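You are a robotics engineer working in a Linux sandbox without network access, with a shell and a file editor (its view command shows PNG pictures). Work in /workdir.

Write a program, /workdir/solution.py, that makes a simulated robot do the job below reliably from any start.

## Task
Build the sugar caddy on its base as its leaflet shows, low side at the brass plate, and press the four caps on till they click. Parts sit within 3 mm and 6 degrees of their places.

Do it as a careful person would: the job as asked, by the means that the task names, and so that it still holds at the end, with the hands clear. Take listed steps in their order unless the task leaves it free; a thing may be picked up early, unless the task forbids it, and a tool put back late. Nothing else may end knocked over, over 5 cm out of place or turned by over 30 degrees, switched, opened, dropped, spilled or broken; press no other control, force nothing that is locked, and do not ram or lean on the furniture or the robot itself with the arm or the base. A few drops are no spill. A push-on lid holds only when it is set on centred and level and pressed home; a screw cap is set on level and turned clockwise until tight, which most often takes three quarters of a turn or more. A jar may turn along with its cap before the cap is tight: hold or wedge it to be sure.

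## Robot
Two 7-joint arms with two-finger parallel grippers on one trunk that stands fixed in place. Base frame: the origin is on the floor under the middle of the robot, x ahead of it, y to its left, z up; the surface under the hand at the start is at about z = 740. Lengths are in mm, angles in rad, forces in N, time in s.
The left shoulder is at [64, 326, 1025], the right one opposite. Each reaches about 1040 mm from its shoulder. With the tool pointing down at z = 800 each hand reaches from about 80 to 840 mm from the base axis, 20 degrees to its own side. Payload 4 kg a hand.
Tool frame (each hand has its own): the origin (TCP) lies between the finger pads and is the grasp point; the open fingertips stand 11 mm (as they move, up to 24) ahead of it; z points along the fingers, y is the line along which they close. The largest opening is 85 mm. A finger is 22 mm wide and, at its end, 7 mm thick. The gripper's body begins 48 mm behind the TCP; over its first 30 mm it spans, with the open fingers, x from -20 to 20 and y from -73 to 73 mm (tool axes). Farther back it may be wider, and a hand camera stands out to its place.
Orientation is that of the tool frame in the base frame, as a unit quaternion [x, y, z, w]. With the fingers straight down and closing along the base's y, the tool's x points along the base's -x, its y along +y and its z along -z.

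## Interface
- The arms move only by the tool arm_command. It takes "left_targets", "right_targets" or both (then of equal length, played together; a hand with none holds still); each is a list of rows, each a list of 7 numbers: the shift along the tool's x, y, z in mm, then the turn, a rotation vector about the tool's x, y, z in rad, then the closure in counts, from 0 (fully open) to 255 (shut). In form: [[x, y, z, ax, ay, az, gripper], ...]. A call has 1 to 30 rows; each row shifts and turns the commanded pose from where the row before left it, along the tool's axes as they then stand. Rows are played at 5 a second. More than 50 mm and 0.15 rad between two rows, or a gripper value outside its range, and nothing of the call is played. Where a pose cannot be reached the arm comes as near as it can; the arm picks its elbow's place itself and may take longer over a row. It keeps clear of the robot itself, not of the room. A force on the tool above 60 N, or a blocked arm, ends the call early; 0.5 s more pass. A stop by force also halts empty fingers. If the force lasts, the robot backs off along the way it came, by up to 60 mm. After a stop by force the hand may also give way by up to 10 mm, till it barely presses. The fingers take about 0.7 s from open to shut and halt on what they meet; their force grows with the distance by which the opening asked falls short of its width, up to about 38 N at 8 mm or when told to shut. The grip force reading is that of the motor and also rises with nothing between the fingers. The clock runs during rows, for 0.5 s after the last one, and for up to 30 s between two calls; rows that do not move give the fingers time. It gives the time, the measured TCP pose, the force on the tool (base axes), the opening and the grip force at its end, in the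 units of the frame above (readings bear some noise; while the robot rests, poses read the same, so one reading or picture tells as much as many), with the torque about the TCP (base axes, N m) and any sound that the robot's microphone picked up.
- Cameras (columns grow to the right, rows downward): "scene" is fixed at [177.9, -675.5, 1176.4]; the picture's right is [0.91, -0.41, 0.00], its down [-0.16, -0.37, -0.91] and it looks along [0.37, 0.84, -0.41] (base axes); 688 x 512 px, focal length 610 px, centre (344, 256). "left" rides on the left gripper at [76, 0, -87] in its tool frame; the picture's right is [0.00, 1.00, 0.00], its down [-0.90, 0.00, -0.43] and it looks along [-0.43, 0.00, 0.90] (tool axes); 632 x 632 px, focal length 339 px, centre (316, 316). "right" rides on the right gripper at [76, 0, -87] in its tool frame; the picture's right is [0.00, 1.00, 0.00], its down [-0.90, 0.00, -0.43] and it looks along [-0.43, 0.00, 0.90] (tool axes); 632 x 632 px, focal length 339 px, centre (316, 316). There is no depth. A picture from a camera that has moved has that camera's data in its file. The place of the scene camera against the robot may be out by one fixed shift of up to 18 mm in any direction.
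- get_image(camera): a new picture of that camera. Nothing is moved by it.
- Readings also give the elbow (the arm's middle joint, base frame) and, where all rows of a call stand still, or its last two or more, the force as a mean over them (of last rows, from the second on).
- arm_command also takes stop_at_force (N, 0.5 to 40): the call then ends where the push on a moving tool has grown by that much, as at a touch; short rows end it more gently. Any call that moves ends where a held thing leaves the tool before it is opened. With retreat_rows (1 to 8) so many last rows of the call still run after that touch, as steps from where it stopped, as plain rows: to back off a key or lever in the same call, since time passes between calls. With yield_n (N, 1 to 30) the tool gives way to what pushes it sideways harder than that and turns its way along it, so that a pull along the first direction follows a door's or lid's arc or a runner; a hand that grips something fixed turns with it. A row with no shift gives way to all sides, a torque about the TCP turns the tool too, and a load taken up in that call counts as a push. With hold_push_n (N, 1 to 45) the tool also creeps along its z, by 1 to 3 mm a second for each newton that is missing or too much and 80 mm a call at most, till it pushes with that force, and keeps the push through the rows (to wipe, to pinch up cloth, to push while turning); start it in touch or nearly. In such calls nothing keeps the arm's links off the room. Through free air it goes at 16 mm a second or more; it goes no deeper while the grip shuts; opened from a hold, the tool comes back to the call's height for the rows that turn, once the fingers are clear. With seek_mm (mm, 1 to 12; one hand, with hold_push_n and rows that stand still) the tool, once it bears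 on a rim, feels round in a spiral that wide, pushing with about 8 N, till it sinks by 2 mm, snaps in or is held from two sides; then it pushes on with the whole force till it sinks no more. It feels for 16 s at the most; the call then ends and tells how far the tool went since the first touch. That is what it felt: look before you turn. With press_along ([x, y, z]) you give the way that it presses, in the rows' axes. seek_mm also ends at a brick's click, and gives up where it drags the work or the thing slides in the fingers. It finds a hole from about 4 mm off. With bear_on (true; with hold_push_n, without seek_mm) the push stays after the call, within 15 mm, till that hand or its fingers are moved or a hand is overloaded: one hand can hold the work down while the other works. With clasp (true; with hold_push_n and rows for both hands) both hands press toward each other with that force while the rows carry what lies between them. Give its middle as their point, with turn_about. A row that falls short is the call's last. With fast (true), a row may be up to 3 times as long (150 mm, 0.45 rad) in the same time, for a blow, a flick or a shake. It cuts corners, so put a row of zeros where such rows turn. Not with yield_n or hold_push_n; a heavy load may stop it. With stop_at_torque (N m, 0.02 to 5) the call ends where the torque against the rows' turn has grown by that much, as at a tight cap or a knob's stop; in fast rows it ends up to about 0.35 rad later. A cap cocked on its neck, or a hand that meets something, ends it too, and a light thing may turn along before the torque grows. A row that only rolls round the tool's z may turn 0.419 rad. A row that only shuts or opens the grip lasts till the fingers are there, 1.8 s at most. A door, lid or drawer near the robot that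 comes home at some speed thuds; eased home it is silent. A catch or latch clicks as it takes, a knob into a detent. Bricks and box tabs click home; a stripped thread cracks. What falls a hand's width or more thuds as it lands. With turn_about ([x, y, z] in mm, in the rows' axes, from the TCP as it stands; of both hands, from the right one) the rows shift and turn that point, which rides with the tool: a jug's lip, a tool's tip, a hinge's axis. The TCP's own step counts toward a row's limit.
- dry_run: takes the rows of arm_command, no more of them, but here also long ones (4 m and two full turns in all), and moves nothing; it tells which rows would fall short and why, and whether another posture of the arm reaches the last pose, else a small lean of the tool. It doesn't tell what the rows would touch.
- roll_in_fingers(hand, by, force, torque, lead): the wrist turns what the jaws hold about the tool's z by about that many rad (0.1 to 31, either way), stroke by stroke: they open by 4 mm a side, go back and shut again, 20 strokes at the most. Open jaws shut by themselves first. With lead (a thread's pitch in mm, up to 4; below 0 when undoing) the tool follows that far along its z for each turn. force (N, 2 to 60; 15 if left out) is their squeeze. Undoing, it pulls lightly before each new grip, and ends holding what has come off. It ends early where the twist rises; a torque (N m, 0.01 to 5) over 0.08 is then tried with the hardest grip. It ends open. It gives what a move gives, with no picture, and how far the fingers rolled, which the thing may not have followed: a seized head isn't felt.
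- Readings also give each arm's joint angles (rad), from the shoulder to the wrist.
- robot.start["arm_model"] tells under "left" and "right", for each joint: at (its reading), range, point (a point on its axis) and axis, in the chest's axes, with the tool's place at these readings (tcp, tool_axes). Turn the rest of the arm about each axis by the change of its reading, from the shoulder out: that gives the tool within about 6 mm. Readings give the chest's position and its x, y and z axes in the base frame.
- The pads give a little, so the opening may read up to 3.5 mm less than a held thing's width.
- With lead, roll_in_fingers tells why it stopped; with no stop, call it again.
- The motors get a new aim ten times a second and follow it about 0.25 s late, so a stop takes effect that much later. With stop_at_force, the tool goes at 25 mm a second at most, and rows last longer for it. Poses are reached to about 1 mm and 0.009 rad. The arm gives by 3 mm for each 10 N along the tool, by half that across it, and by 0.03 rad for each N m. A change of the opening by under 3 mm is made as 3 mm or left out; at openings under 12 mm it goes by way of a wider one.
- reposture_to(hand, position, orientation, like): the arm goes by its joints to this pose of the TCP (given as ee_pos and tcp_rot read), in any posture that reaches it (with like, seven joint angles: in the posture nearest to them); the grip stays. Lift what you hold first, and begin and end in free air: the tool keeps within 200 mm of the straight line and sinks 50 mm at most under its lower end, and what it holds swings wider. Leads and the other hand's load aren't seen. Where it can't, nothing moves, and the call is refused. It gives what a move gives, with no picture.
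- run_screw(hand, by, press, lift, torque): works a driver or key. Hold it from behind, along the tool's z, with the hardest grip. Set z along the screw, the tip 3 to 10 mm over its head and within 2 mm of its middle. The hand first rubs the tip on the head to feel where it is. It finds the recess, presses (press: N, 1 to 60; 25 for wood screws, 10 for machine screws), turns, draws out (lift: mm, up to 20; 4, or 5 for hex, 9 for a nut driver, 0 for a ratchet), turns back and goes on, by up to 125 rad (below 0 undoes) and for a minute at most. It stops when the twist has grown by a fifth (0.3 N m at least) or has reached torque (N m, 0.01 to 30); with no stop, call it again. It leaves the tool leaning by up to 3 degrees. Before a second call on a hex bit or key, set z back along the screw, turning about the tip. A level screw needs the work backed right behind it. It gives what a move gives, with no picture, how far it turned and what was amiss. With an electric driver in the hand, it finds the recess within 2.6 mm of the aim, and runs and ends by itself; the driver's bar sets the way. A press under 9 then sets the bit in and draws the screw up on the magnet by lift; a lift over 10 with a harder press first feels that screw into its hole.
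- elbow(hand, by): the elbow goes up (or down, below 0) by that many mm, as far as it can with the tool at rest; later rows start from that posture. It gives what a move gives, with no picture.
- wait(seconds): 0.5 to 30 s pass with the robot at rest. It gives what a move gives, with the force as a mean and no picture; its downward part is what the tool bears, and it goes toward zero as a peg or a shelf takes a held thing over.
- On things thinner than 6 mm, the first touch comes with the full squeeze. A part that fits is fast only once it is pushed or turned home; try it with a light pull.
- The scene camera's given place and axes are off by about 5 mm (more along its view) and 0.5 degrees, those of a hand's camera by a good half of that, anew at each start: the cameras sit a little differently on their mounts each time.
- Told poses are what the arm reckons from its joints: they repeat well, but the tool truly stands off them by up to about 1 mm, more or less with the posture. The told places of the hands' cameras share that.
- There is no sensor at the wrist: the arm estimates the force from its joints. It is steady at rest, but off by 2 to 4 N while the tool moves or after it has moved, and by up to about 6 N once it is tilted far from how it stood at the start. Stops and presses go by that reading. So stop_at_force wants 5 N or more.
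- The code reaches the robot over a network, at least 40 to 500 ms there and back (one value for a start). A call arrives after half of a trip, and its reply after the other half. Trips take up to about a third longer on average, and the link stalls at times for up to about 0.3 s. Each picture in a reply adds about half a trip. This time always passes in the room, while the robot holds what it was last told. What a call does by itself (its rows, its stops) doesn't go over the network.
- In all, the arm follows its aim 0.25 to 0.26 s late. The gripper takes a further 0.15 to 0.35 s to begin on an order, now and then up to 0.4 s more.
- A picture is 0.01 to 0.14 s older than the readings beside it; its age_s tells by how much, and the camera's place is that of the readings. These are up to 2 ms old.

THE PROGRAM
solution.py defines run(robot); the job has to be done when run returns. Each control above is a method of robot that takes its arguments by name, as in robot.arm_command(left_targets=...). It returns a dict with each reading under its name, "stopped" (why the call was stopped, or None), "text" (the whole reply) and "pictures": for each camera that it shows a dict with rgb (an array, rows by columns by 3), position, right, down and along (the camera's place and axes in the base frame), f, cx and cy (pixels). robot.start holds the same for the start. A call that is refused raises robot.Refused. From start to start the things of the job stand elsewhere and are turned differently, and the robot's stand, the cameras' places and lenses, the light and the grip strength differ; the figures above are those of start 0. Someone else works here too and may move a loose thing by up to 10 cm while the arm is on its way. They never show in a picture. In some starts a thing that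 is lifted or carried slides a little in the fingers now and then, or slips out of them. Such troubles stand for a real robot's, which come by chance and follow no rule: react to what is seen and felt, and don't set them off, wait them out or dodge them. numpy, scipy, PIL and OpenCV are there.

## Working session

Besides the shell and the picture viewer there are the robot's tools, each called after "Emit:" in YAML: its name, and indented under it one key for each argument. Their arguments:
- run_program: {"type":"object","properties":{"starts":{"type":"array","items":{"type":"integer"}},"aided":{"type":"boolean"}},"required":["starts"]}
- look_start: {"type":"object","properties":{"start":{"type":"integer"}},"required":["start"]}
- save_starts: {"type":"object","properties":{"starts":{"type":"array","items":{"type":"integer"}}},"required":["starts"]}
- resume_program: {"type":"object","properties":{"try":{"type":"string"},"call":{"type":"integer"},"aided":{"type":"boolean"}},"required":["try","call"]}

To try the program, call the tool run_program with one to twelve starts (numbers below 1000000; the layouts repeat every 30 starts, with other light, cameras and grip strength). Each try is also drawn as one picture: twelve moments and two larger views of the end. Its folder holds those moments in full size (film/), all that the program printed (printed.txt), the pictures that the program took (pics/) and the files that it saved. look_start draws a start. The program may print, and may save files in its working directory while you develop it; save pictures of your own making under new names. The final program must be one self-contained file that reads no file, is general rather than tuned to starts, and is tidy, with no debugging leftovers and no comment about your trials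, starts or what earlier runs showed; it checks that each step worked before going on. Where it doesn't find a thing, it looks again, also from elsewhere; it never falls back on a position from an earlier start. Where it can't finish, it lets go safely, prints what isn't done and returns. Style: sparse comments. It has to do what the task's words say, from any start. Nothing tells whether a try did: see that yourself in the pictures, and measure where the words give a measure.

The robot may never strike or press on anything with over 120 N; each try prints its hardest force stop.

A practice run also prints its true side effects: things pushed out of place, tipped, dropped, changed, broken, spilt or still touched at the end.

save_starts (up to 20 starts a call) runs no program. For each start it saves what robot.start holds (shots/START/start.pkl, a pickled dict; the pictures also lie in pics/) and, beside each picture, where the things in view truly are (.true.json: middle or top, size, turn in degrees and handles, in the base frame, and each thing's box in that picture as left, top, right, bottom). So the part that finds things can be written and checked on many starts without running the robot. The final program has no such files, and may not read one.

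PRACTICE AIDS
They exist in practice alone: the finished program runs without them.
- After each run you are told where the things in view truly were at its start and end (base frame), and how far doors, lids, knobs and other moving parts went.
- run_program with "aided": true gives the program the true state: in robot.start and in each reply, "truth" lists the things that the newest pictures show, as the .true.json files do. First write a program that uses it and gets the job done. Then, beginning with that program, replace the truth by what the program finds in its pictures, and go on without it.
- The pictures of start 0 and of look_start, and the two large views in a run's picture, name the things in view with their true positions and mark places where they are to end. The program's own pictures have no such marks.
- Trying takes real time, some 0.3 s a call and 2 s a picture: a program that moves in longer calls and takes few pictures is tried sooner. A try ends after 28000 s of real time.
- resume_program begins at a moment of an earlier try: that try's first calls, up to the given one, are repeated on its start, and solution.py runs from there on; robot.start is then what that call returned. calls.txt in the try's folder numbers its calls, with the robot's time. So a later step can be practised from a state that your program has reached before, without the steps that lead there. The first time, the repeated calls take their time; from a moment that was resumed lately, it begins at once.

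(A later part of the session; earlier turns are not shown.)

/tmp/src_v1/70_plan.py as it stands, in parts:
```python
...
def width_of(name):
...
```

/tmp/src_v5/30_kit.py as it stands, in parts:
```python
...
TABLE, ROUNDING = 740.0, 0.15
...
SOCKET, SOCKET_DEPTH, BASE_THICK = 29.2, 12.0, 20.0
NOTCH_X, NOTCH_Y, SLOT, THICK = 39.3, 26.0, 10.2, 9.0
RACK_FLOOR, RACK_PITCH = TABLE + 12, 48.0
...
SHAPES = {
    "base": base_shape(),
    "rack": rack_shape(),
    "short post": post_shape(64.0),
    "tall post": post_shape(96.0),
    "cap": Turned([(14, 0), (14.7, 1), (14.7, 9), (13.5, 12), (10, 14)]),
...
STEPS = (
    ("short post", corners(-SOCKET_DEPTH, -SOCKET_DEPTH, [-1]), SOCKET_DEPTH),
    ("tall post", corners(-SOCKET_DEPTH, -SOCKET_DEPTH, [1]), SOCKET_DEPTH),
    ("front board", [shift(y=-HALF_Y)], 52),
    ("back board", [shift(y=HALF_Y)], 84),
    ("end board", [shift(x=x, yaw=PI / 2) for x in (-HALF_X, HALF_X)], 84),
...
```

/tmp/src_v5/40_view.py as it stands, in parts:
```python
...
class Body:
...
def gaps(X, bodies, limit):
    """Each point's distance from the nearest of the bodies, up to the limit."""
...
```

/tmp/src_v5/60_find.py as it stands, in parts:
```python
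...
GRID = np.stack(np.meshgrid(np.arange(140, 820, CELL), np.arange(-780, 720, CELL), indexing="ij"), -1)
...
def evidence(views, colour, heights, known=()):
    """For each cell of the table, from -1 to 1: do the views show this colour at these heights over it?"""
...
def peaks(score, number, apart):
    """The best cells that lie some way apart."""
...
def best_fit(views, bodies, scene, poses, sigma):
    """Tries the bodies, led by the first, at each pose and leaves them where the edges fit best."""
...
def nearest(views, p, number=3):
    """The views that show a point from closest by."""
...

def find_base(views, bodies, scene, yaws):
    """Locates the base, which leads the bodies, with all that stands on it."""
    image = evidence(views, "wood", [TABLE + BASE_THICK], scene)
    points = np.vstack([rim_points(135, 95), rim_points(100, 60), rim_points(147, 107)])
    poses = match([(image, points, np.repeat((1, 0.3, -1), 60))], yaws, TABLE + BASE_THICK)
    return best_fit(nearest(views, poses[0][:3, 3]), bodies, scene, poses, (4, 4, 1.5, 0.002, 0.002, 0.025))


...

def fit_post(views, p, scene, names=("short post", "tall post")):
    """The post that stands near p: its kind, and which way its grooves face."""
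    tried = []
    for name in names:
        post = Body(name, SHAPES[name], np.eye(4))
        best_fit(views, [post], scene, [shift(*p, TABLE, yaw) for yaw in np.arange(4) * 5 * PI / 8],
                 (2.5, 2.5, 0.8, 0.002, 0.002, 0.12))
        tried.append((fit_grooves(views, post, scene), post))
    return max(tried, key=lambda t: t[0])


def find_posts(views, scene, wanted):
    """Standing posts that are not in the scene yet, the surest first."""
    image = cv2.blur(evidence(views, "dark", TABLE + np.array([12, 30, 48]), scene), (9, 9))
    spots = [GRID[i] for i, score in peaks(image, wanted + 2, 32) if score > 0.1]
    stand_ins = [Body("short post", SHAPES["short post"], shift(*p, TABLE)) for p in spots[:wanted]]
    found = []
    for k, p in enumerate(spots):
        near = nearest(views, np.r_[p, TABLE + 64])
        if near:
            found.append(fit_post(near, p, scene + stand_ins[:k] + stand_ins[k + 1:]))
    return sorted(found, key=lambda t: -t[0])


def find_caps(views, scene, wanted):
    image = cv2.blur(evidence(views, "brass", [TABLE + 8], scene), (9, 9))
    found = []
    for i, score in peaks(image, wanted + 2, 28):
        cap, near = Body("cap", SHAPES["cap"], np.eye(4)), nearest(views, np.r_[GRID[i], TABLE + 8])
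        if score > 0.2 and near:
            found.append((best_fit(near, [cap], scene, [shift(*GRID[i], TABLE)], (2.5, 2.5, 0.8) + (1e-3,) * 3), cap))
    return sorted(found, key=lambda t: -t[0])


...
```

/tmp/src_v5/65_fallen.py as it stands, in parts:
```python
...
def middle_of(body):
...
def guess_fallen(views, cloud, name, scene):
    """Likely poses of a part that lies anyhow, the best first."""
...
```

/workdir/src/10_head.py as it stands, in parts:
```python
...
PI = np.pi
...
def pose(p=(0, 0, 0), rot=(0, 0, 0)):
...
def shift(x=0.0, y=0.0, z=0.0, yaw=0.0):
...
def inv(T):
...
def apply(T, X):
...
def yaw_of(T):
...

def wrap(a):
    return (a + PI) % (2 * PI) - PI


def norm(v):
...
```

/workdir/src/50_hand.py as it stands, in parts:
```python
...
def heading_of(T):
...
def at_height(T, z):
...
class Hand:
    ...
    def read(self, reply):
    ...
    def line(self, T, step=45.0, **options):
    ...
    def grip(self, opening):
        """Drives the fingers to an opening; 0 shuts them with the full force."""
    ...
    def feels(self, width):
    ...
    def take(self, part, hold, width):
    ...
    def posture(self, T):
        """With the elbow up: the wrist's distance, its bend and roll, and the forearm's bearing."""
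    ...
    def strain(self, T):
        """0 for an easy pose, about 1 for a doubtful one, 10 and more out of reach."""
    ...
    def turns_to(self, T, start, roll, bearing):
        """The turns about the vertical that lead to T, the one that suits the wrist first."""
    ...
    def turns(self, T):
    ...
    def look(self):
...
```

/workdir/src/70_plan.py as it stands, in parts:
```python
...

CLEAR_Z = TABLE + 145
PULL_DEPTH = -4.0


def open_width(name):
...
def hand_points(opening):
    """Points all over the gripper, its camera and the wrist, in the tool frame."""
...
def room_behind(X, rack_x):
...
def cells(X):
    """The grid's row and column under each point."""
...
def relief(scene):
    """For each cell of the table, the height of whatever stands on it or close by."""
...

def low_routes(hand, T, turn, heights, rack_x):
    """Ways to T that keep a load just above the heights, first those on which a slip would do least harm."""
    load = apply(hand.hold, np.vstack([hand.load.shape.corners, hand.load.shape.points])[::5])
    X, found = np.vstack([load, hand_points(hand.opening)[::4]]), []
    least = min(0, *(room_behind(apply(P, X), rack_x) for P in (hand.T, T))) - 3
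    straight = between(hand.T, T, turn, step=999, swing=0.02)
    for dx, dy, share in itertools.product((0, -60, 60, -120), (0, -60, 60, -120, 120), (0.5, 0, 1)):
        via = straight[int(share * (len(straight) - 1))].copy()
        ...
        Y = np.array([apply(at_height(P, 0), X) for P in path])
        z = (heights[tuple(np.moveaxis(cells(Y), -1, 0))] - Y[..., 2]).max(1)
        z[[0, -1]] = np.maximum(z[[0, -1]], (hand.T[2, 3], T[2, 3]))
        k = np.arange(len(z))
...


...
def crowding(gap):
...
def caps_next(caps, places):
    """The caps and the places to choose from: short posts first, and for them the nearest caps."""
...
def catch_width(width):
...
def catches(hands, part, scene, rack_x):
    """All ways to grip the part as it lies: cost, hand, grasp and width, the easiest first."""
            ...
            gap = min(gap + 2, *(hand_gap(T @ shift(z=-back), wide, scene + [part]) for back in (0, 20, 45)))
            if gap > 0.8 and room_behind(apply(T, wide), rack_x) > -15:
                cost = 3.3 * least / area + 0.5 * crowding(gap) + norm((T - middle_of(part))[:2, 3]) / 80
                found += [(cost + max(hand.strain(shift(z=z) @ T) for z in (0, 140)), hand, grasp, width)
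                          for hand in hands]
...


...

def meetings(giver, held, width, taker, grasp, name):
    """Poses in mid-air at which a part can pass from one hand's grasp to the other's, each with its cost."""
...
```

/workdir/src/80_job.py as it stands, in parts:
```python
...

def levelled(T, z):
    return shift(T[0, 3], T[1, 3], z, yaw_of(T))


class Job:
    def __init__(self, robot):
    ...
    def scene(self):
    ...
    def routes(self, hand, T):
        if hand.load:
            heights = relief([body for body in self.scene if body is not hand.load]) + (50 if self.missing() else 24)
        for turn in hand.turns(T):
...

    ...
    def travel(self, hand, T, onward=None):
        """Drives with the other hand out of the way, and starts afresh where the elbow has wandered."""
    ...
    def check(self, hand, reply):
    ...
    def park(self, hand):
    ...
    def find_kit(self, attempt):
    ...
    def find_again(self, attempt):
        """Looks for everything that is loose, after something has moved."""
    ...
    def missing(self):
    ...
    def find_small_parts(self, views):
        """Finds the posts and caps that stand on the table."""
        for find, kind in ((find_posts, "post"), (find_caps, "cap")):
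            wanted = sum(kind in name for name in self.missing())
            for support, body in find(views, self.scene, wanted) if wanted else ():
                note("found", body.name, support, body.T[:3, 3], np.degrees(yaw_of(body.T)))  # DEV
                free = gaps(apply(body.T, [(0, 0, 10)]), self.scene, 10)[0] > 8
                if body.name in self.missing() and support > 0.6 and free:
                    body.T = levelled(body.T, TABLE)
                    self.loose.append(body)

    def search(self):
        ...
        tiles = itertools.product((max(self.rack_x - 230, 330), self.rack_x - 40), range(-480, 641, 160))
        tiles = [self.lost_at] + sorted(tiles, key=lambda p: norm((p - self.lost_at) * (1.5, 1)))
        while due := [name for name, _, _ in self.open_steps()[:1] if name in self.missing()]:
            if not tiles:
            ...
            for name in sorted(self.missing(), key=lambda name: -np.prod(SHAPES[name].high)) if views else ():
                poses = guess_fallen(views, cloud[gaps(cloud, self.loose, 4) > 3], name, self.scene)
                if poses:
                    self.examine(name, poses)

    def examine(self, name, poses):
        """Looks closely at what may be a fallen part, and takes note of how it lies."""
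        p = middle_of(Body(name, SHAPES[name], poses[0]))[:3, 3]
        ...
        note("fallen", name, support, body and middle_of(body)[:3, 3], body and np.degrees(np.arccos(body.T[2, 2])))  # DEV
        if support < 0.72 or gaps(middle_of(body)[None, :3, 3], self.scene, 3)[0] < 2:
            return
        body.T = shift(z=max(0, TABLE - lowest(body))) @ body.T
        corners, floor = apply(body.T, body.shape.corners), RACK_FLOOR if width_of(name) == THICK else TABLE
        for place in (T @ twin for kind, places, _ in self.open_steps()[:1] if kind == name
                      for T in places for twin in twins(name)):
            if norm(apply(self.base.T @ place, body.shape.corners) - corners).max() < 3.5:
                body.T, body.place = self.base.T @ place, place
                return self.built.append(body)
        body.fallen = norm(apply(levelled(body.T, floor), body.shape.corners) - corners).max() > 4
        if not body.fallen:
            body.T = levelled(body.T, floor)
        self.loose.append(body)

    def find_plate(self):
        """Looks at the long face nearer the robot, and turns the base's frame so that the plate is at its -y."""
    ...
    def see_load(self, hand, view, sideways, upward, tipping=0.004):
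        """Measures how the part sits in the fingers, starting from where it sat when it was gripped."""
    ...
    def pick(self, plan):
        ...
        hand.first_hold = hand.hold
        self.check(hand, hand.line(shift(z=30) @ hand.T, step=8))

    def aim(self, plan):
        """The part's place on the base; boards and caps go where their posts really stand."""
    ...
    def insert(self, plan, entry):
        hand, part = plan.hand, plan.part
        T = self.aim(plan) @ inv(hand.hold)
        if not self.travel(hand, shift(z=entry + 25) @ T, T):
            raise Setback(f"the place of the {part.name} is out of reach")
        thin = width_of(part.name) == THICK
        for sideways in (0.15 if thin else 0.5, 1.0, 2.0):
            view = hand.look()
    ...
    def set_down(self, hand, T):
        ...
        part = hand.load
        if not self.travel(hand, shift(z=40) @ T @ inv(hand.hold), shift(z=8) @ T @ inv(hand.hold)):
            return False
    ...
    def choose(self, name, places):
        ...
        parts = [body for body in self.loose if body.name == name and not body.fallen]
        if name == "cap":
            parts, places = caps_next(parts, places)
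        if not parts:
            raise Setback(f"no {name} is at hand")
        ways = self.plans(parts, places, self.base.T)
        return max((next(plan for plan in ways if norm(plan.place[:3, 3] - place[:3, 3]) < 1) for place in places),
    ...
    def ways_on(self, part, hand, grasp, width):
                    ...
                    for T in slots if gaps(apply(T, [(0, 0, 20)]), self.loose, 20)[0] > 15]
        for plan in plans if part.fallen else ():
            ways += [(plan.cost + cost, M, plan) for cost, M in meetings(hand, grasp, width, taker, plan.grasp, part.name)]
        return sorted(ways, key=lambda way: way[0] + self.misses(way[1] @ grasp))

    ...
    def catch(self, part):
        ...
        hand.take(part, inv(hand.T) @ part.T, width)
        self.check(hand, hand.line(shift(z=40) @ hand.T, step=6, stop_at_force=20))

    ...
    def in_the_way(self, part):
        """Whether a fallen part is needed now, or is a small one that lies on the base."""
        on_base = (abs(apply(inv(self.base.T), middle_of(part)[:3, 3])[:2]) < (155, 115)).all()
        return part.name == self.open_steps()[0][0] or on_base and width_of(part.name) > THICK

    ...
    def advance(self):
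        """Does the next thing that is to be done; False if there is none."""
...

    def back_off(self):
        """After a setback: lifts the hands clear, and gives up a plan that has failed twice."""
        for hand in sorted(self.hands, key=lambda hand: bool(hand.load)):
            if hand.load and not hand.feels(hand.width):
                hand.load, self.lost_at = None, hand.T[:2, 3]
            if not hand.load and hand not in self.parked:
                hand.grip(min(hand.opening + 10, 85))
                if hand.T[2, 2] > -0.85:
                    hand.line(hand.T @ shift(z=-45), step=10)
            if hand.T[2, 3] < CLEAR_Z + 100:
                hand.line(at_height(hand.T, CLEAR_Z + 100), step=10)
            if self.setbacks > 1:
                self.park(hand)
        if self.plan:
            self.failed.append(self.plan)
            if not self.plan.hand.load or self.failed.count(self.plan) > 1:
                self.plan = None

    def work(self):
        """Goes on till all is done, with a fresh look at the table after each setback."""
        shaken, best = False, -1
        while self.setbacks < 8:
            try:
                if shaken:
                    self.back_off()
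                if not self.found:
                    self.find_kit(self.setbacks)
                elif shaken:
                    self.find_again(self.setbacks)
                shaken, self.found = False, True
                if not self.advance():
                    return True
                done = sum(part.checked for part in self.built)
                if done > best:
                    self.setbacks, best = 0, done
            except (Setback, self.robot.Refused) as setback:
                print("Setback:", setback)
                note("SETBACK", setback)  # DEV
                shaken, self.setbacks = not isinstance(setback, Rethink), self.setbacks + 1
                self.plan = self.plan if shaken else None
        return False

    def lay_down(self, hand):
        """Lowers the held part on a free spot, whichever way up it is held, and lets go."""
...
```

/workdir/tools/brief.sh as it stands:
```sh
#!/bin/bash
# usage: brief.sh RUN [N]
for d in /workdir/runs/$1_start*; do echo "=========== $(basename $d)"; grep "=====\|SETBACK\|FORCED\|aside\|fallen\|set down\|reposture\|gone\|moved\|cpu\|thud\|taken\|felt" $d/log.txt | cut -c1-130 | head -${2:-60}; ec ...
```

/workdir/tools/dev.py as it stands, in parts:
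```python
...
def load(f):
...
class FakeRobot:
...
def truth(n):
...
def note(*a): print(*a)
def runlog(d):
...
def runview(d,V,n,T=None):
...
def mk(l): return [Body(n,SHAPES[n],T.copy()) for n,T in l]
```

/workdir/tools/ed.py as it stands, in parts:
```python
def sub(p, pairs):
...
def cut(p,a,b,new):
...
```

```bash
cd /workdir; tools/brief.sh 037 70
```

```text
=========== 037_start13
p2 c16 reposture left True [-0.04 0.10 0.69]
p8 c37 reposture right True [-1.20 0.13 -0.59]
p11 c47 SETBACK not found: short post
p20 c82 reposture right True [0.00 0.09 0.75]
p24 c95 ===== short post right 0 [235.21 223.00 740.00] [-118.00 -78.00 -12.00] -0.00
p24 c98 reposture left True [0.43 0.16 1.29]
p34 c128 ===== short post right 0 [466.59 -179.71 740.00] [118.00 -78.00 -12.00] -0.00
p43 c156 ===== tall post left 0.05 [234.02 94.54 740.00] [-118.00 78.00 -12.00] -0.00
p46 c171 FORCED DROP tall post [354.74 40.26 878.73]
p46 c172 SETBACK the tall post slipped out of the fingers
p49 c187 reposture left True [-0.04 0.08 0.68]
p52 c200 reposture right True [0.23 0.12 1.02]
p60 c220 fallen tall post 0.95 [254.92 70.34 753.15] 89.88
p60 c226 ===== catch tall post right 1.41 28.00 [0.00 13.97 57.07] 29.89
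p61 c231 aside 0.20 [266.00 84.00 740.00] False
p61 c234 set down [-0.07 -0.11 0.47] [0.30 -0.30 2.00]
p61 c236 ===== tall post right 0 [266.00 84.00 740.00] [118.00 78.00 -12.00] -0.00
p62 c240 SETBACK the tall post faces another way
p62 c240 ===== tall post right 0 [266.95 83.69 740.00] [118.00 78.00 -12.00] -0.00
p65 c253 SETBACK the right hand was stopped in row 17 (right hand): the force on the tool passed its limit at 60 N (the readings a
p65 c256 SETBACK the tall post slipped out of the fingers
p65 c257 EVENT 418.10 thud None 85.20 18.00 [332.30 538.70 1062.10] [329.50 -539.10 1059.00]
p65 c259 reposture right True [-0.13 0.08 0.59]
p71 c282 gone cap [336.32 -247.97 740.00]
p79 c302 fallen tall post 0.93 [233.16 -549.58 753.83] 90.08
p79 c305 reposture right True [1.28 -0.23 1.75]
p79 c308 ===== catch tall post right 3.85 28.00 [-0.00 -15.58 44.82] 14.94
p80 c313 aside 3 [440.11 -50.03 971.48] True
p80 c316 SETBACK the tall post slipped out of the fingers
p80 c320 reposture right True [0.01 0.09 0.75]
p83 c334 reposture left True [-0.09 0.09 0.64]
p94 c364 fallen tall post 0.93 [297.93 -489.18 753.63] 90.64
p94 c367 ===== catch tall post right 4.19 28.00 [13.97 0.00 59.43] 29.36
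p95 c372 aside 3 [520.37 -62.59 975.38] True
p97 c384 taken 28.00 [-1.70 1.30 3.10] [-0.29 -0.19 -0.43 | -2.6 6.6 -0.5]
p98 c388 aside 0.00 [266.00 12.00 740.00] False
p98 c390 reposture right True [-0.03 0.09 0.70]
p98 c395 set down [-0.43 -0.81 0.53] [-0.60 -0.80 2.90]
p98 c397 ===== tall post right 0 [266.00 12.00 740.00] [118.00 78.00 -12.00] -0.00
p105 c423 ===== tall post left 0.69 [251.67 -321.23 740.00] [-118.00 78.00 -12.00] 0.22
p108 c436 SETBACK the tall post slipped out of the fingers
p114 c460 ===== tall post right 2.71 [250.29 -322.10 740.00] [-118.00 78.00 -12.00] 0.44
p120 c485 reposture right True [1.96 -0.08 2.65]
p120 c486 cpu 99.18
dry failures: 0
=========== 037_start14
p-1 c3 reposture right True [-1.20 0.12 -0.60]
p2 c17 reposture left True [-0.02 0.10 0.72]
p12 c50 ===== short post left 0 [268.68 -94.59 740.00] [-118.00 -78.00 -12.00] -0.00
p15 c63 FORCED DROP short post [388.16 29.28 846.73]
p15 c64 SETBACK the short post slipped out of the fingers
p21 c88 gone tall post [277.25 -2.00 740.00]
p21 c91 reposture right True [0.22 0.11 1.00]
p29 c113 fallen short post 0.91 [390.94 -47.48 795.54] 0.45
p29 c116 reposture right True [1.29 -0.39 1.56]
p29 c119 ===== catch short post left 0.62 28.00 [-0.00 -0.00 50.63] 0.45
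p30 c124 aside 0.00 [302.00 84.00 740.00] False
p30 c127 set down [-1.21 0.15 -1.00] [-1.00 -1.80 0.90]
p30 c129 ===== short post right 0 [382.68 -362.75 740.00] [-118.00 -78.00 -12.00] -0.00
p30 c132 reposture left True [-0.17 0.09 0.56]
p33 c145 FORCED DROP short post [387.08 -23.72 846.99]
p33 c146 SETBACK the short post slipped out of the fingers
p36 c161 reposture right True [0.12 0.09 0.87]
p39 c174 reposture left True [0.04 0.09 0.79]
p47 c194 fallen short post 0.91 [336.84 -68.66 753.35] 89.68
p47 c197 reposture right True [1.25 -0.41 1.51]
p47 c200 ===== catch short post left 3.00 28.00 [-13.97 0.00 20.07] 29.68
p48 c205 aside 1.34 [320.00 -312.00 740.00] False
p48 c209 set down [-0.38 -0.46 3.67] [-2.20 -0.60 -2.60]
p48 c211 ===== short post left 0 [302.00 84.00 740.00] [-118.00 -78.00 -12.00] -0.00
p56 c244 ===== short post right 0.87 [320.00 -312.00 740.00] [118.00 -78.00 -12.00] 0.22
p56 c248 reposture left True [0.47 0.61 1.87]
p63 c272 ===== tall post right 0 [274.00 -0.46 740.00] [118.00 78.00 -12.00] -0.00
p66 c285 FORCED DROP tall post [549.55 -120.99 880.18]
p66 c286 SETBACK the tall post slipped out of the fingers
p72 c313 reposture left True [-0.05 0.09 0.69]
p80 c333 fallen tall post 0.90 [532.69 -106.78 812.17] 0.13
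p80 c338 ===== catch tall post left 0.64 28.00 [1.85 0.00 74.39] 14.90
p81 c343 aside 0.00 [302.00 -6.00 740.00] False
p81 c346 set down [0.34 0.72 -0.65] [0.00 -1.70 1.20]
p81 c348 ===== tall post right 0 [302.00 -6.00 740.00] [118.00 78.00 -12.00] -0.00
p81 c351 reposture left True [-1.53 0.18 -1.02]
p88 c375 ===== tall post left 0 [315.92 -174.07 740.00] [-118.00 78.00 -12.00] -0.00
p96 c405 cpu 69.86
dry failures: 7
=========== 037_start17
p8 c36 reposture right True [-1.75 0.42 -1.51]
p12 c49 ===== short post right 0 [386.46 -333.54 740.00] [-118.00 -78.00 -12.00] -0.00
p12 c52 reposture left True [1.31 -0.47 1.49]
p28 c97 ===== short post left 0 [314.97 -62.05 740.00] [118.00 -78.00 -12.00] -0.00
p37 c128 ===== tall post right 0 [523.93 -175.94 740.00] [118.00 78.00 -12.00] -0.00
p37 c131 reposture left True [-1.55 0.20 -1.05]
p40 c144 FORCED DROP tall post [549.58 -100.87 880.92]
p40 c145 SETBACK the tall post slipped out of the fingers
p46 c172 reposture left True [-0.14 0.09 0.58]
p54 c192 fallen tall post 0.96 [637.14 -130.66 754.84] 89.99
p54 c192 SETBACK the fallen tall post cannot be gripped
p68 c238 fallen tall post 0.96 [636.64 -131.41 754.49] 88.98
p68 c238 SETBACK the fallen tall post cannot be gripped
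p82 c284 fallen tall post 0.96 [636.15 -131.41 754.36] 89.55
p82 c284 SETBACK the fallen tall post cannot be gripped
p82 c288 reposture right True [-1.20 0.12 -0.60]
p85 c302 reposture left True [0.17 0.10 0.93]
p96 c332 fallen tall post 0.96 [637.61 -130.46 754.68] 89.64
p96 c332 SETBACK the fallen tall post cannot be gripped
p96 c336 reposture right True [0.08 0.09 0.82]
p110 c379 fallen tall post 0.91 [637.05 -131.34 754.45] 88.38
p110 c379 SETBACK the fallen tall post cannot be gripped
p124 c425 fallen tall post 0.93 [636.64 -131.39 754.76] 88.62
p124 c425 SETBACK the fallen tall post cannot be gripped
p138 c471 fallen tall post 0.95 [637.15 -130.76 754.64] 89.91
p138 c471 SETBACK the fallen tall post cannot be gripped
p138 c473 cpu 102.75
dry failures: 0
=========== 037_start2
p12 c48 ===== short post left 0 [450.04 270.08 740.00] [-118.00 -78.00 -12.00] -0.00
p15 c61 FORCED DROP short post [379.78 194.33 847.95]
p15 c62 SETBACK the short post slipped out of the fingers
p18 c77 reposture left True [0.40 0.13 1.22]
p21 c90 reposture right True [-0.21 0.09 0.51]
p29 c110 fallen short post 0.68 [573.50 243.54 756.52] 90.39
p37 c130 fallen short post 0.50 [580.36 239.29 767.25] 150.08
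p45 c150 fallen short post 0.95 [398.97 185.53 796.27] 0.04
p45 c153 ===== catch short post left 0.62 28.00 [-0.00 -0.00 50.63] 0.04
p46 c158 aside 0.00 [266.00 -78.00 740.00] False
p46 c161 set down [0.06 -0.67 -0.44] [-0.10 -0.80 -0.40]
p46 c163 ===== short post left 0.00 [226.33 2.53 740.00] [-118.00 -78.00 -12.00] -0.00
p49 c177 FORCED DROP short post [351.04 220.01 846.56]
p49 c178 SETBACK the short post slipped out of the fingers
p55 c205 reposture right True [0.35 0.13 1.16]
p63 c225 fallen short post 0.67 [572.42 242.77 760.39] 89.69
p71 c245 fallen short post 0.95 [348.59 189.40 796.21] 0.12
p71 c248 reposture left True [-1.62 0.21 -1.13]
p71 c252 ===== catch short post right 0.62 28.00 [-0.00 -0.00 50.63] 0.12
p72 c257 aside 0.00 [248.00 12.00 740.00] False
p72 c261 set down [1.23 0.43 -0.58] [0.20 -1.30 1.80]
p72 c263 ===== short post left 0.00 [266.00 -78.00 740.00] [-118.00 -78.00 -12.00] -0.00
p72 c266 reposture right True [1.42 -0.77 1.22]
p79 c290 ===== short post left 0 [248.00 12.00 740.00] [118.00 -78.00 -12.00] -0.00
p89 c321 ===== tall post right 0 [256.59 144.45 740.00] [118.00 78.00 -12.00] -0.00
p92 c336 FORCED DROP tall post [432.65 32.05 879.79]
p92 c337 SETBACK the tall post slipped out of the fingers
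p106 c383 fallen tall post 0.84 [367.84 75.35 811.63] 0.12
p106 c386 reposture right True [0.14 0.11 0.92]
p106 c389 ===== catch tall post left 0.64 28.00 [0.00 1.85 74.39] 14.91
p107 c394 aside 0.00 [266.00 -60.00 740.00] False
p107 c397 set down [-0.80 0.58 -0.51] [0.40 2.00 0.20]
p107 c399 ===== tall post left 0 [475.93 -80.31 740.00] [118.00 78.00 -12.00] -0.00
p116 c427 ===== tall post left 0 [266.00 -60.00 740.00] [-118.00 78.00 -12.00] -0.00
p123 c453 cpu 69.26
dry failures: 0
```

```bash
cd /workdir; sed -n '/p62 c240 =====/,/p65 c259/p' runs/037_start13/log.txt | cut -c1-250; sed -n '/p79 c308/,/p80 c320/p;/p105 c423/,/p108 c436/p' runs/037_start13/log.txt | cut -c1-250; python3 - <<'E'
exec(open('tools/dev.py').read())
print({t['name'] for t in truth(17)})
d,V,L=runlog('037_start17')
ims=[cv2.imread(d+'/v%03d.png'%n) for n in (51,53)]
d,V,L=runlog('037_start13')
ims+=[cv2.imread(d+'/v%03d.png'%n) for n in (65,80)]
cv2.imwrite('view/a.png',np.vstack([np.hstack(ims[:2]),np.hstack(ims[2:])]))
E
```

```text
p62 c240 ===== tall post right 0 [266.95 83.69 740.00] [118.00 78.00 -12.00] -0.00
p63 c244 see 0.98 237 [0.71 0.74 -0.76 | 0.3 -1.2 -5.8]
p64 c246 see 0.98 228 [-0.37 0.10 -1.01 | 0.5 -1.1 0.2]
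p64 c249 gripped tall post 28.00 [0.10 -0.60 1.90] [-0.22 -0.05 0.57 | 4.9 2.8 8.7]
p65 c250 load 0.93 147 [-0.24 0.13 -0.40 | 1.8 -2.4 -0.1]
p65 c253 EVENT 408.30 None stopped in row 17 (right hand): the force on the tool passed its limit at 60 N (the readings are from after th 85.20 28.80 [332.30 538.70 1062.10] [461.20 -48.60 881.20]
p65 c253 SETBACK the right hand was stopped in row 17 (right hand): the force on the tool passed its limit at 60 N (the readings are from after the stop); the commanded pose is now the measured one
p65 c256 SETBACK the tall post slipped out of the fingers
p65 c257 EVENT 418.10 thud None 85.20 18.00 [332.30 538.70 1062.10] [329.50 -539.10 1059.00]
p65 c259 reposture right True [-0.13 0.08 0.59]
p79 c308 ===== catch tall post right 3.85 28.00 [-0.00 -15.58 44.82] 14.94
p80 c309 see 0.90 205 [-0.08 -0.27 -0.08 | 0.2 0.0 0.5]
p80 c312 gripped tall post 28.00 [0.80 0.50 1.80] [0.29 0.23 -0.14 | 0.3 6.2 -6.6]
p80 c313 aside 3 [440.11 -50.03 971.48] True
p80 c316 EVENT 512.60 None stopped in row 8 (right hand): the held thing left the tool; the commanded pose is now the measured one 39.60 0.00 [333.70 541.10 1063.80] [348.20 -452.30 837.10]
p80 c316 SETBACK the tall post slipped out of the fingers
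p80 c320 reposture right True [0.01 0.09 0.75]
p105 c423 caddy 0.94 1641 [0.08 0.59 -0.03 | -1.1 -0.8 2.6]
p105 c423 placed tall post 0.00 0.95 494 [0.16 -0.07 -0.54 | 0.2 -5.5 -0.5]
p105 c423 ===== tall post left 0.69 [251.67 -321.23 740.00] [-118.00 78.00 -12.00] 0.22
p106 c429 see 0.96 253 [-1.26 0.56 -0.43 | -1.0 0.3 18.1]
p107 c431 see 0.91 244 [0.01 0.02 -0.44 | -0.9 0.2 -2.6]
p107 c434 gripped tall post 28.00 [-0.50 0.40 2.40] [0.54 -0.35 0.10 | -3.5 2.6 -3.0]
p108 c435 load 0.92 141 [0.08 0.11 -0.32 | -0.2 1.7 -0.0]
p108 c436 EVENT 711.50 None stopped in row 4 (left hand): the held thing left the tool; the commanded pose is now the measured one 8.00 40.00 [250.50 -320.60 864.10] [331.00 -539.60 1059.70]
{'sloped divider', 'short post', 'caddy base', 'tall back board', 'tall post', 'long divider', 'low front board', 'brass post cap', 'sloped end board'}
```

View /workdir/view/a.png

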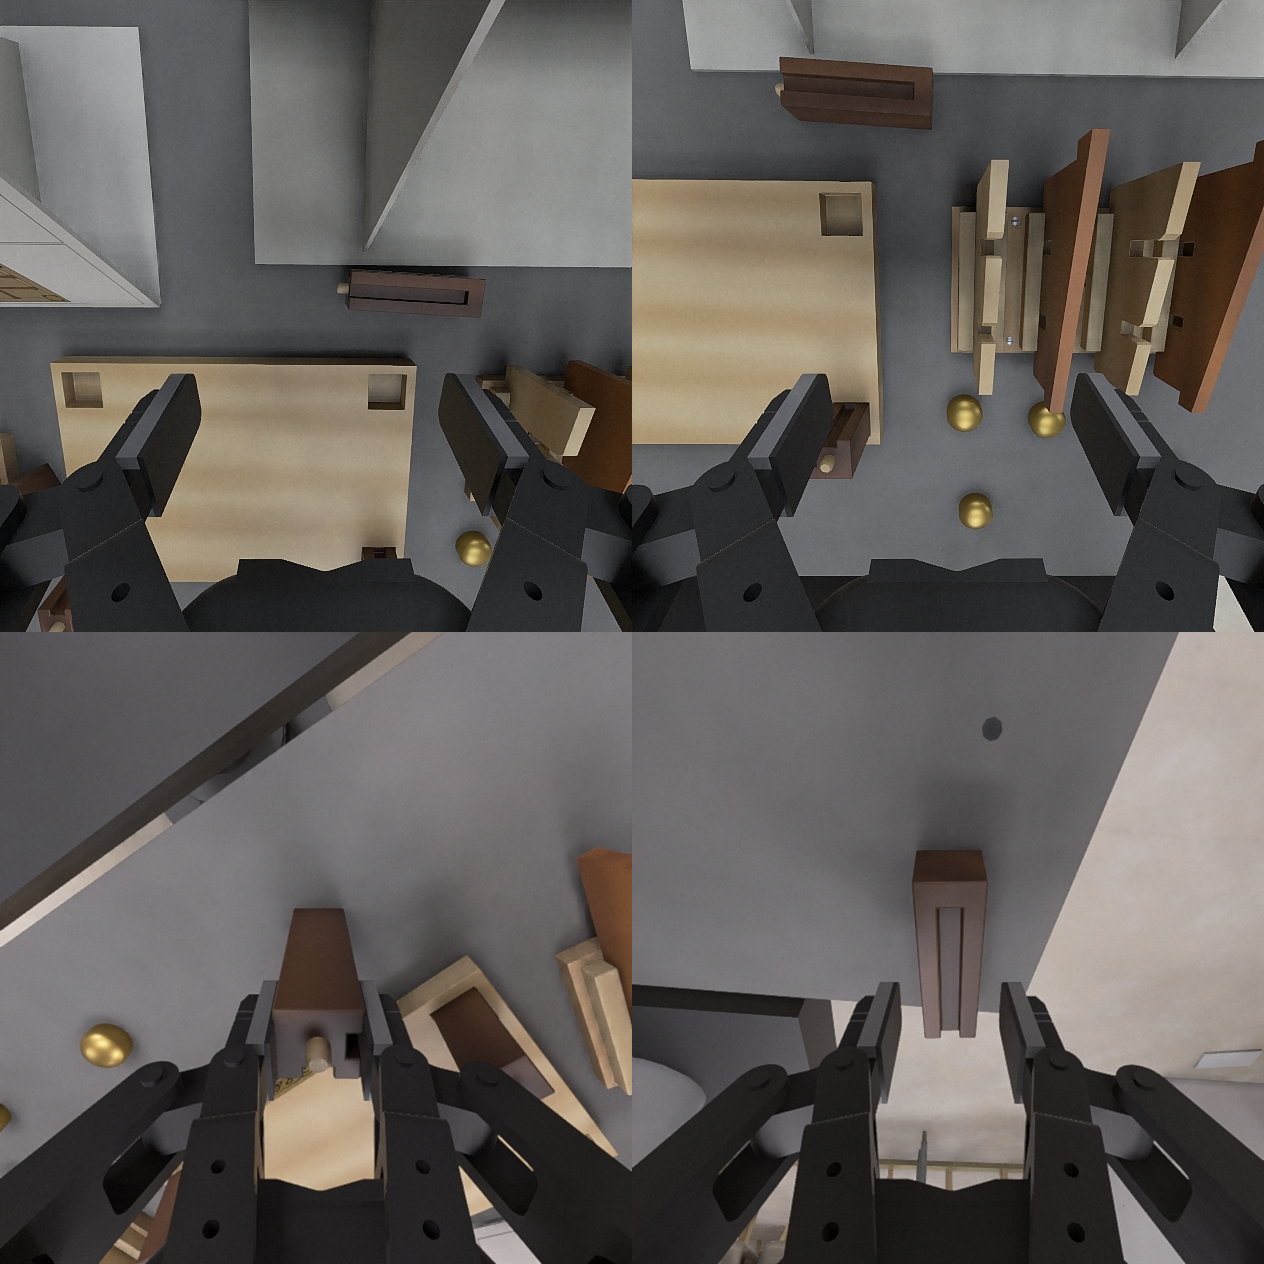

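```bash
cd /workdir; sed -n 248,258p runs/037_start13/calls.txt; ls runs/037_start13/film; python3 - <<'E'
exec(open('tools/dev.py').read())
d,V,L=runlog('037_start13')
e=[l for l in L if l['n']==65][0]; scene=mk(e['scene']); part=mk(e['bodies'])[0]
for b in scene: print(b.name,b.T[:3,3].round())
h=Hand(FakeRobot(13),'right'); h.opening=28; h.T=V[65]['tool']; h.take(part,inv(h.T)@part.T,28); h.T=shift(z=30)@h.T
base=scene[0]; place=STEPS[1][1][0]; print(place[:3,3])
T=shift(z=37)@base.T@place@inv(h.hold); _,_,roll,bear=h.posture(h.T); turns=h.turns_to(T,h.T,roll,bear); print(turns)
path=next(low_routes(h,T,turns[0],relief(scene)+24,459))
for k,P in enumerate(path): print(k+1,P[:3,3].round(),'%.2f'%heading_of(P), gaps(apply(P@h.hold,part.shape.points),scene,60).min().round(), gaps(apply(P,hand_points(28)),scene,60).min().round(), np.round(h.posture(P),2))
E
```

```text
248 400.5 s arm_command
249 402.0 s arm_command
250 402.2 s get_image
251 403.9 s arm_command
252 404.3 s dry_run
253 408.3 s arm_command
254 411.2 s arm_command
255 411.5 s dry_run
256 416.6 s arm_command
257 418.1 s arm_command
258 418.3 s dry_run
00_0s.png
01_28s.png
02_72s.png
03_106s.png
04_132s.png
05_195s.png
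06_241s.png
07_335s.png
08_417s.png
09_520s.png
10_740s.png
11_796s.png
base [444.  30. 760.]
short post [348. 133. 748.]
short post [ 387. -100.  748.]
rack [405. 217. 752.]
rack [ 459. -364.  752.]
long divider [405. 217. 752.]
back board [405. 265. 752.]
long divider [406. 313. 752.]
front board [406. 361. 752.]
sloped divider [ 459. -364.  752.]
end board [ 459. -316.  752.]
sloped divider [ 459. -268.  752.]
end board [ 459. -220.  752.]
tall post [ 252. -321.  740.]
cap [ 336. -248.  740.]
cap [264. -78. 740.]
cap [ 332. -385.  740.]
cap [ 268. -207.  740.]
[118.  78. -12.]
[np.float64(-4.006601429983108), np.float64(2.2765838771964786)]
1 [268.  84. 864.] -0.54 47.0 59.0 [493.23   0.87   1.5    1.11]
2 [281.  75. 864.] -0.67 36.0 54.0 [491.12   0.87   1.4    1.07]
3 [294.  66. 878.] -0.81 34.0 60.0 [494.17   0.9    1.3    1.04]
4 [307.  56. 878.] -0.94 27.0 60.0 [493.1   0.9   1.2   1. ]
5 [320.  47. 878.] -1.07 24.0 60.0 [492.52   0.9    1.1    0.97]
6 [333.  38. 878.] -1.21 24.0 60.0 [492.46   0.9    1.     0.93]
7 [346.  29. 878.] -1.34 24.0 60.0 [492.92   0.9    0.91   0.9 ]
8 [360.  19. 878.] -1.48 24.0 60.0 [493.89   0.9    0.81   0.86]
9 [373.  10. 878.] -1.61 24.0 60.0 [495.38   0.9    0.71   0.83]
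10 [386.   1. 878.] -1.74 24.0 60.0 [497.39   0.91   0.61   0.79]
11 [399.  -8. 878.] -1.88 24.0 60.0 [499.9    0.91   0.5    0.76]
12 [412. -18. 878.] -2.01 24.0 60.0 [502.91   0.91   0.4    0.73]
13 [425. -27. 878.] -2.15 24.0 60.0 [506.42   0.92   0.3    0.7 ]
14 [438. -36. 878.] -2.28 24.0 60.0 [510.42   0.93   0.2    0.66]
15 [451. -45. 878.] -2.42 24.0 60.0 [514.9    0.93   0.1    0.63]
16 [465. -55. 878.] -2.55 24.0 60.0 [519.85   0.94  -0.01   0.6 ]
17 [470. -56. 878.] -2.68 24.0 60.0 [523.08   0.95  -0.13   0.59]
18 [475. -57. 878.] -2.82 24.0 60.0 [526.37   0.96  -0.26   0.59]
19 [480. -58. 878.] -2.95 24.0 60.0 [529.72   0.96  -0.38   0.58]
20 [485. -60. 878.] -3.08 24.0 60.0 [533.11   0.97  -0.51   0.57]
21 [490. -61. 878.] 3.07 24.0 60.0 [536.57   0.98  -0.64   0.56]
22 [495. -62. 878.] 2.94 24.0 60.0 [540.08   0.98  -0.76   0.56]
23 [500. -63. 878.] 2.80 24.0 60.0 [543.64   0.99  -0.89   0.55]
24 [505. -65. 878.] 2.67 24.0 60.0 [547.25   1.    -1.02   0.54]
25 [511. -66. 878.] 2.54 24.0 60.0 [550.91   1.01  -1.14   0.54]
26 [516. -67. 878.] 2.40 24.0 60.0 [554.62   1.01  -1.27   0.53]
27 [521. -68. 878.] 2.27 24.0 60.0 [558.37   1.02  -1.39   0.52]
28 [526. -70. 878.] 2.14 25.0 60.0 [562.15   1.03  -1.52   0.52]
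29 [531. -71. 878.] 2.01 25.0 60.0 [565.97   1.04  -1.65   0.51]
30 [536. -72. 879.] 1.87 25.0 60.0 [569.94   1.05  -1.77   0.5 ]
31 [541. -73. 879.] 1.74 25.0 60.0 [573.8    1.06  -1.9    0.5 ]
32 [541. -73. 879.] 1.74 25.0 60.0 [573.8    1.06  -1.9    0.5 ]
```

```bash
cd /workdir; cat > /tmp/e2.py <<'E'
exec(open('/workdir/tools/ed.py').read())
sub('60_find.py',[
('''def fit_post(views, p, scene, names=("short post", "tall post")):
    """The post that stands near p: its kind, and which way its grooves face."""
    tried = []
    for name in names:
''','''def fit_post(views, p, scene):
    """The post that stands near p: its kind, and which way its grooves face."""
    tried = []
    for name in ("short post", "tall post"):
'''),
("[shift(*p, TABLE, yaw) for yaw in np.arange(4) * 5 * PI / 8]","[shift(*p, yaw) for yaw in np.arange(4) * 5 * PI / 8]"),
])
cut('60_find.py','def find_posts(','def find_caps(','''def find_posts(views, scene, wanted, base=None):
    """Posts that stand on the table, or else on the base, and are not in the scene yet, the surest first."""
    floor = TABLE + BASE_THICK * bool(base)
    image = evidence(views, "dark", floor + np.array([12, 30, 48]), [body for body in scene if body is not base])
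    if base:
        image[~over(base, np.dstack([GRID, image]), 0)] = -1
    spots = [np.r_[GRID[i], floor] for i, score in peaks(cv2.blur(image, (9, 9)), wanted + 2, 32) if score > 0.1]
    stand_ins = [Body("short post", SHAPES["short post"], shift(*p)) for p in spots[:wanted]]
    found = []
    for k, p in enumerate(spots):
        if near := nearest(views, p + (0, 0, 64)):
            support, post = fit_post(near, p, scene + stand_ins[:k] + stand_ins[k + 1:])
            found.append((support, Body(post.name, post.shape, levelled(post.T, floor))))
    return sorted(found, key=lambda t: -t[0])


''')
sub('60_find.py',[
('''            found.append((best_fit(near, [cap], scene, [shift(*GRID[i], TABLE)], (2.5, 2.5, 0.8) + (1e-3,) * 3), cap))
''','''            found.append((best_fit(near, [cap], scene, [shift(*GRID[i], TABLE)], (2.5, 2.5, 0.8) + (1e-3,) * 3), cap))
            cap.T = levelled(cap.T, TABLE)
'''),
('''def find_base(''','''def over(body, X, margin):
    """Which points lie over or under the body, or within the margin of that."""
    return (abs(apply(inv(body.T), X)[..., :2]) < body.shape.high[:2] + margin).all(-1)


def find_base(''')])
sub('10_head.py',[('''def wrap(a):''','''def levelled(T, z):
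    return shift(T[0, 3], T[1, 3], z, yaw_of(T))


def wrap(a):''')])
sub('80_job.py',[('''def levelled(T, z):
    return shift(T[0, 3], T[1, 3], z, yaw_of(T))


''',''),
(''' + (50 if self.missing() else 24)''',''' + SKIM'''),
('''hand.line(shift(z=30) @ hand.T, step=8))''','''hand.line(shift(z=SKIM) @ hand.T, step=8))'''),
('''hand.line(shift(z=40) @ hand.T, step=6, stop_at_force=20))''','''hand.line(shift(z=SKIM) @ hand.T, step=6, stop_at_force=20))'''),
('''        if not self.travel(hand, shift(z=entry + 25) @ T, T):''','''        if not self.travel(hand, shift(z=entry + (25 if thin else SKIM)) @ T, T):'''),
('''        T = self.aim(plan) @ inv(hand.hold)
''','''        T, thin = self.aim(plan) @ inv(hand.hold), width_of(part.name) == THICK
'''),
('''        thin = width_of(part.name) == THICK
''',''),
('''shift(z=40) @ T @ inv(hand.hold), shift(z=8)''','''shift(z=SKIM) @ T @ inv(hand.hold), shift(z=8)'''),
('''        """Finds the posts and caps that stand on the table."""
        for find, kind in ((find_posts, "post"), (find_caps, "cap")):
''','''        """Finds the posts and caps that stand upright."""
        on_base = functools.partial(find_posts, base=self.base)
        for find, kind in ((find_posts, "post"), (on_base, "post"), (find_caps, "cap")):
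'''),
('''                free = gaps(apply(body.T, [(0, 0, 10)]), self.scene, 10)[0] > 8
                if body.name in self.missing() and support > 0.6 and free:
                    body.T = levelled(body.T, TABLE)
                    self.loose.append(body)
''','''                free = gaps(apply(body.T, [(0, 0, 10)]), self.scene, 10)[0] > 8
                if body.name in self.missing() and support > (0.75 if self.found else 0.6) and free:
                    self.loose.append(body)
'''),
('''        tiles = [self.lost_at] + sorted(tiles, key=lambda p: norm((p - self.lost_at) * (1.5, 1)))
''','''        tiles, mistaken = [self.lost_at] + sorted(tiles, key=lambda p: norm((p - self.lost_at) * (1.5, 1))), []
'''),
('''                poses = guess_fallen(views, cloud[gaps(cloud, self.loose, 4) > 3], name, self.scene)
                if poses:
                    self.examine(name, poses)
''','''                for _ in range(2):
                    poses = guess_fallen(views, cloud[gaps(cloud, self.loose + mistaken, 7) > 6], name, self.scene)
                    if not poses or self.examine(name, poses):
                        break
                    mistaken.append(Body(name, SHAPES[name], poses[0]))
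'''),
('''        """Looks closely at what may be a fallen part, and takes note of how it lies."""''','''        """Looks closely at what may be a fallen part; if it is one, takes note of how it lies."""'''),
('''self.scene, 3)[0] < 2:
            return
''','''self.scene, 3)[0] < 2:
            return False
'''),
('''                return self.built.append(body)
''','''                self.built.append(body)
                return True
'''),
('''        corners, floor = apply(body.T, body.shape.corners), RACK_FLOOR if width_of(name) == THICK else TABLE
''','''        corners, floor = apply(body.T, body.shape.corners), RACK_FLOOR if width_of(name) == THICK else TABLE
        if "post" in name and over(self.base, body.T[:3, 3], 0):
            floor += BASE_THICK
'''),
('''            body.T = levelled(body.T, floor)
        self.loose.append(body)
''','''            body.T = levelled(body.T, floor)
        self.loose.append(body)
        return True
'''),
('''        if name == "cap":
            parts, places = caps_next(parts, places)
''','''        if name == "cap":
            parts, places = caps_next(parts, places)
        else:
            parts = [part for part in parts if part.T[2, 3] > RACK_FLOOR + 5] or parts
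'''),
('''        on_base = (abs(apply(inv(self.base.T), middle_of(part)[:3, 3])[:2]) < (155, 115)).all()
''','''        on_base = over(self.base, middle_of(part)[:3, 3], 15)
'''),
('''        for plan in plans if part.fallen else ():
            ways += [(plan.cost + cost, M, plan) for cost, M in meetings(hand, grasp, width, taker, plan.grasp, part.name)]
''','''        heights = relief(scene) + SKIM
        for plan in plans if part.fallen else ():
            ways += [(plan.cost + cost, M, plan) for cost, M in meetings(hand, grasp, width, plan, heights, self.rack_x)]
'''),
])
cut('80_job.py','    def back_off(self','    def lay_down(self','''    def back_off(self):
        """After a setback: gives up the plan, lifts the hands clear and sees how a held part sits now."""
        self.failed += [self.plan] * bool(self.plan)
        self.plan = None
        for hand in sorted(self.hands, key=lambda hand: bool(hand.load)):
            if hand.load and hand.feels(hand.width):
                self.check(hand, hand.line(shift(z=SKIM) @ hand.T, step=8, stop_at_force=25))
                if not hand.load.fallen:
                    self.see_load(hand, hand.look(), 2, 8, 0.1)
            elif hand not in self.parked:
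                if hand.load:
                    hand.load, self.lost_at = None, hand.T[:2, 3]
                hand.grip(min(max(hand.opening, hand.width) + 10, 85))
                if hand.T[2, 2] > -0.85:
                    hand.line(hand.T @ shift(z=-45), step=10)
                hand.line(at_height(hand.T, max(hand.T[2, 3], CLEAR_Z + 100)), step=10)
                if self.setbacks > 1:
                    self.park(hand)

    def work(self):
        """Goes on till all is done. After a setback it frees the hands and takes a fresh look at the table."""
        shaken, stale, best = False, False, -1
        while self.setbacks < 8:
            try:
                if shaken:
                    self.back_off()
                shaken = False
                if not self.found:
                    self.find_kit(self.setbacks)
                    self.found, stale = True, False
                elif stale and (self.setbacks % 3 == 0 or not any(hand.load for hand in self.hands)):
                    self.find_again(self.setbacks)
                    stale = False
                if not self.advance():
                    return True
                done = sum(part.checked for part in self.built)
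                if done > best:
                    self.setbacks, best = 0, done
            except (Setback, self.robot.Refused) as setback:
                print("Setback:", setback)
                note("SETBACK", setback)  # DEV
                self.setbacks += 1
                if isinstance(setback, Rethink):
                    self.plan = None
                else:
                    shaken = stale = True
        return False

''')
sub('70_plan.py',[
('''CLEAR_Z = TABLE + 145
''','''CLEAR_Z = TABLE + 145
SKIM = 40.0
'''),
('''def low_routes(hand, T, turn, heights, rack_x):''','''def heights_under(X, heights):
    return heights[tuple(np.moveaxis(cells(X), -1, 0))]


def low_routes(hand, T, turn, heights, rack_x):'''),
('''        z = (heights[tuple(np.moveaxis(cells(Y), -1, 0))] - Y[..., 2]).max(1)''','''        z = (heights_under(Y, heights) - Y[..., 2]).max(1)'''),
('''            if gap > 0.8 and room_behind(apply(T, wide), rack_x) > -15:
                cost = 3.3 * least / area + 0.5 * crowding(gap) + norm((T - middle_of(part))[:2, 3]) / 80
''','''            if gap > 0.8 and (room := room_behind(apply(T, wide), rack_x)) > -42:
                cost = 3.3 * least / area + crowding(gap) / 2 + norm((T - middle_of(part))[:2, 3]) / 80 - min(room, 0) / 10
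''')])
cut('70_plan.py','def meetings(',None,'''def meetings(giver, held, width, plan, heights, rack_x):
    """Poses in mid-air at which a part can pass from the giver's grasp to the plan's, each with its cost."""
    a, b = held[:3, 2], plan.grasp[:3, 2]
    if not -0.8 < a @ b < 0.6:
        return []
    ours = apply(held, hand_points(catch_width(width))[::2])
    theirs = apply(plan.grasp, hand_points(open_width(plan.part.name))[::2])
    theirs = np.vstack([theirs, theirs + (0, 0, 25)])
    gap = cKDTree(ours).query(theirs, distance_upper_bound=30)[0].min()
    if gap < 7:
        return []
    up, across = -(a + b) / norm(a + b), giver.sign * (b - a) / norm(b - a)
    frame = np.eye(4)
    frame[:3] = np.c_[np.cross(across, up), across, up, (held + plan.grasp)[:3, 3] / 2]
    X, found = np.vstack([ours[::3], theirs[::3], plan.part.shape.corners]), []
    for back, lean, turn in itertools.product((160, 90, 20), (0, -0.4, -0.8), (0, -0.5, 0.5)):
        M = pose((rack_x - back, 0, 0), (0, lean, 0)) @ shift(yaw=turn) @ inv(frame)
        Y = apply(M, X)
        z = (heights_under(Y, heights) - Y[:, 2]).max() + 15
        M = shift(z=z) @ M
        cost = giver.strain(M @ held) + plan.hand.strain(M @ plan.grasp) + abs(lean) + abs(turn) + (z - TABLE) / 150
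        found.append((cost + crowding(gap / 2) + crowding(room_behind(apply(M, X), rack_x)), M))
    return found
''')
E
python3 /tmp/e2.py && tools/build.sh && python3 - <<'E'
exec(open('/workdir/tools/dev.py').read())
for run,n0,n1 in (('037_start2',16,22),('037_start14',16,22),('037_start14',67,73)):
    d,V,L=runlog(run)
    views=[runview(d,V,n,V[n]['told']@V[n]['lens']) for n in range(n0,n1)]
    e=[l for l in L if l['n']==n0-1][-1]; scene=mk(e['scene'])
    print([b.name for b in mk(e['bodies'])]); base=[b for b in scene if b.name=='base']
    base=base[0] if base else mk(e['bodies'])[0]
    for s,b in find_posts(views,scene,1,base): print(run,b.name,round(s,2),b.T[:3,3])
d,V,L=runlog('037_start17'); e=[l for l in L if l['n']==40][-1]; scene=mk(e['scene'])
part=Body('tall post',SHAPES['tall post'],shift(637,-131,754,-0.05)@pose(rot=(-PI/2,0,0))@shift(z=-52)); H=[Hand(FakeRobot(17),s) for s in('left','right')]
t=time.time(); C=catches(H,part,scene,510); print(len(C),time.time()-t)
for c in C[:4]: print(c[0],c[1].side,(part.T@c[2])[:3,2:].T)
E
```

```text
2212 solution.py
['short post']
037_start2 short post 0.85 [397.637 185.564 760.   ]
['short post']
037_start14 short post 0.9 [390.358 -47.92  760.   ]
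['tall post']
037_start14 tall post 0.93 [ 531.996 -107.618  760.   ]
64 0.6475462913513184
4.499870872851707 right [[   0.013    0.258   -0.966]
 [ 636.641 -138.167  769.584]]
4.637941987811098 right [[   0.013    0.258   -0.966]
 [ 637.566 -119.69   769.584]]
4.637941987811098 right [[   0.013    0.258   -0.966]
 [ 637.566 -119.69   769.584]]
4.638659409700939 right [[   0.013    0.258   -0.966]
 [ 635.717 -156.644  769.584]]
```

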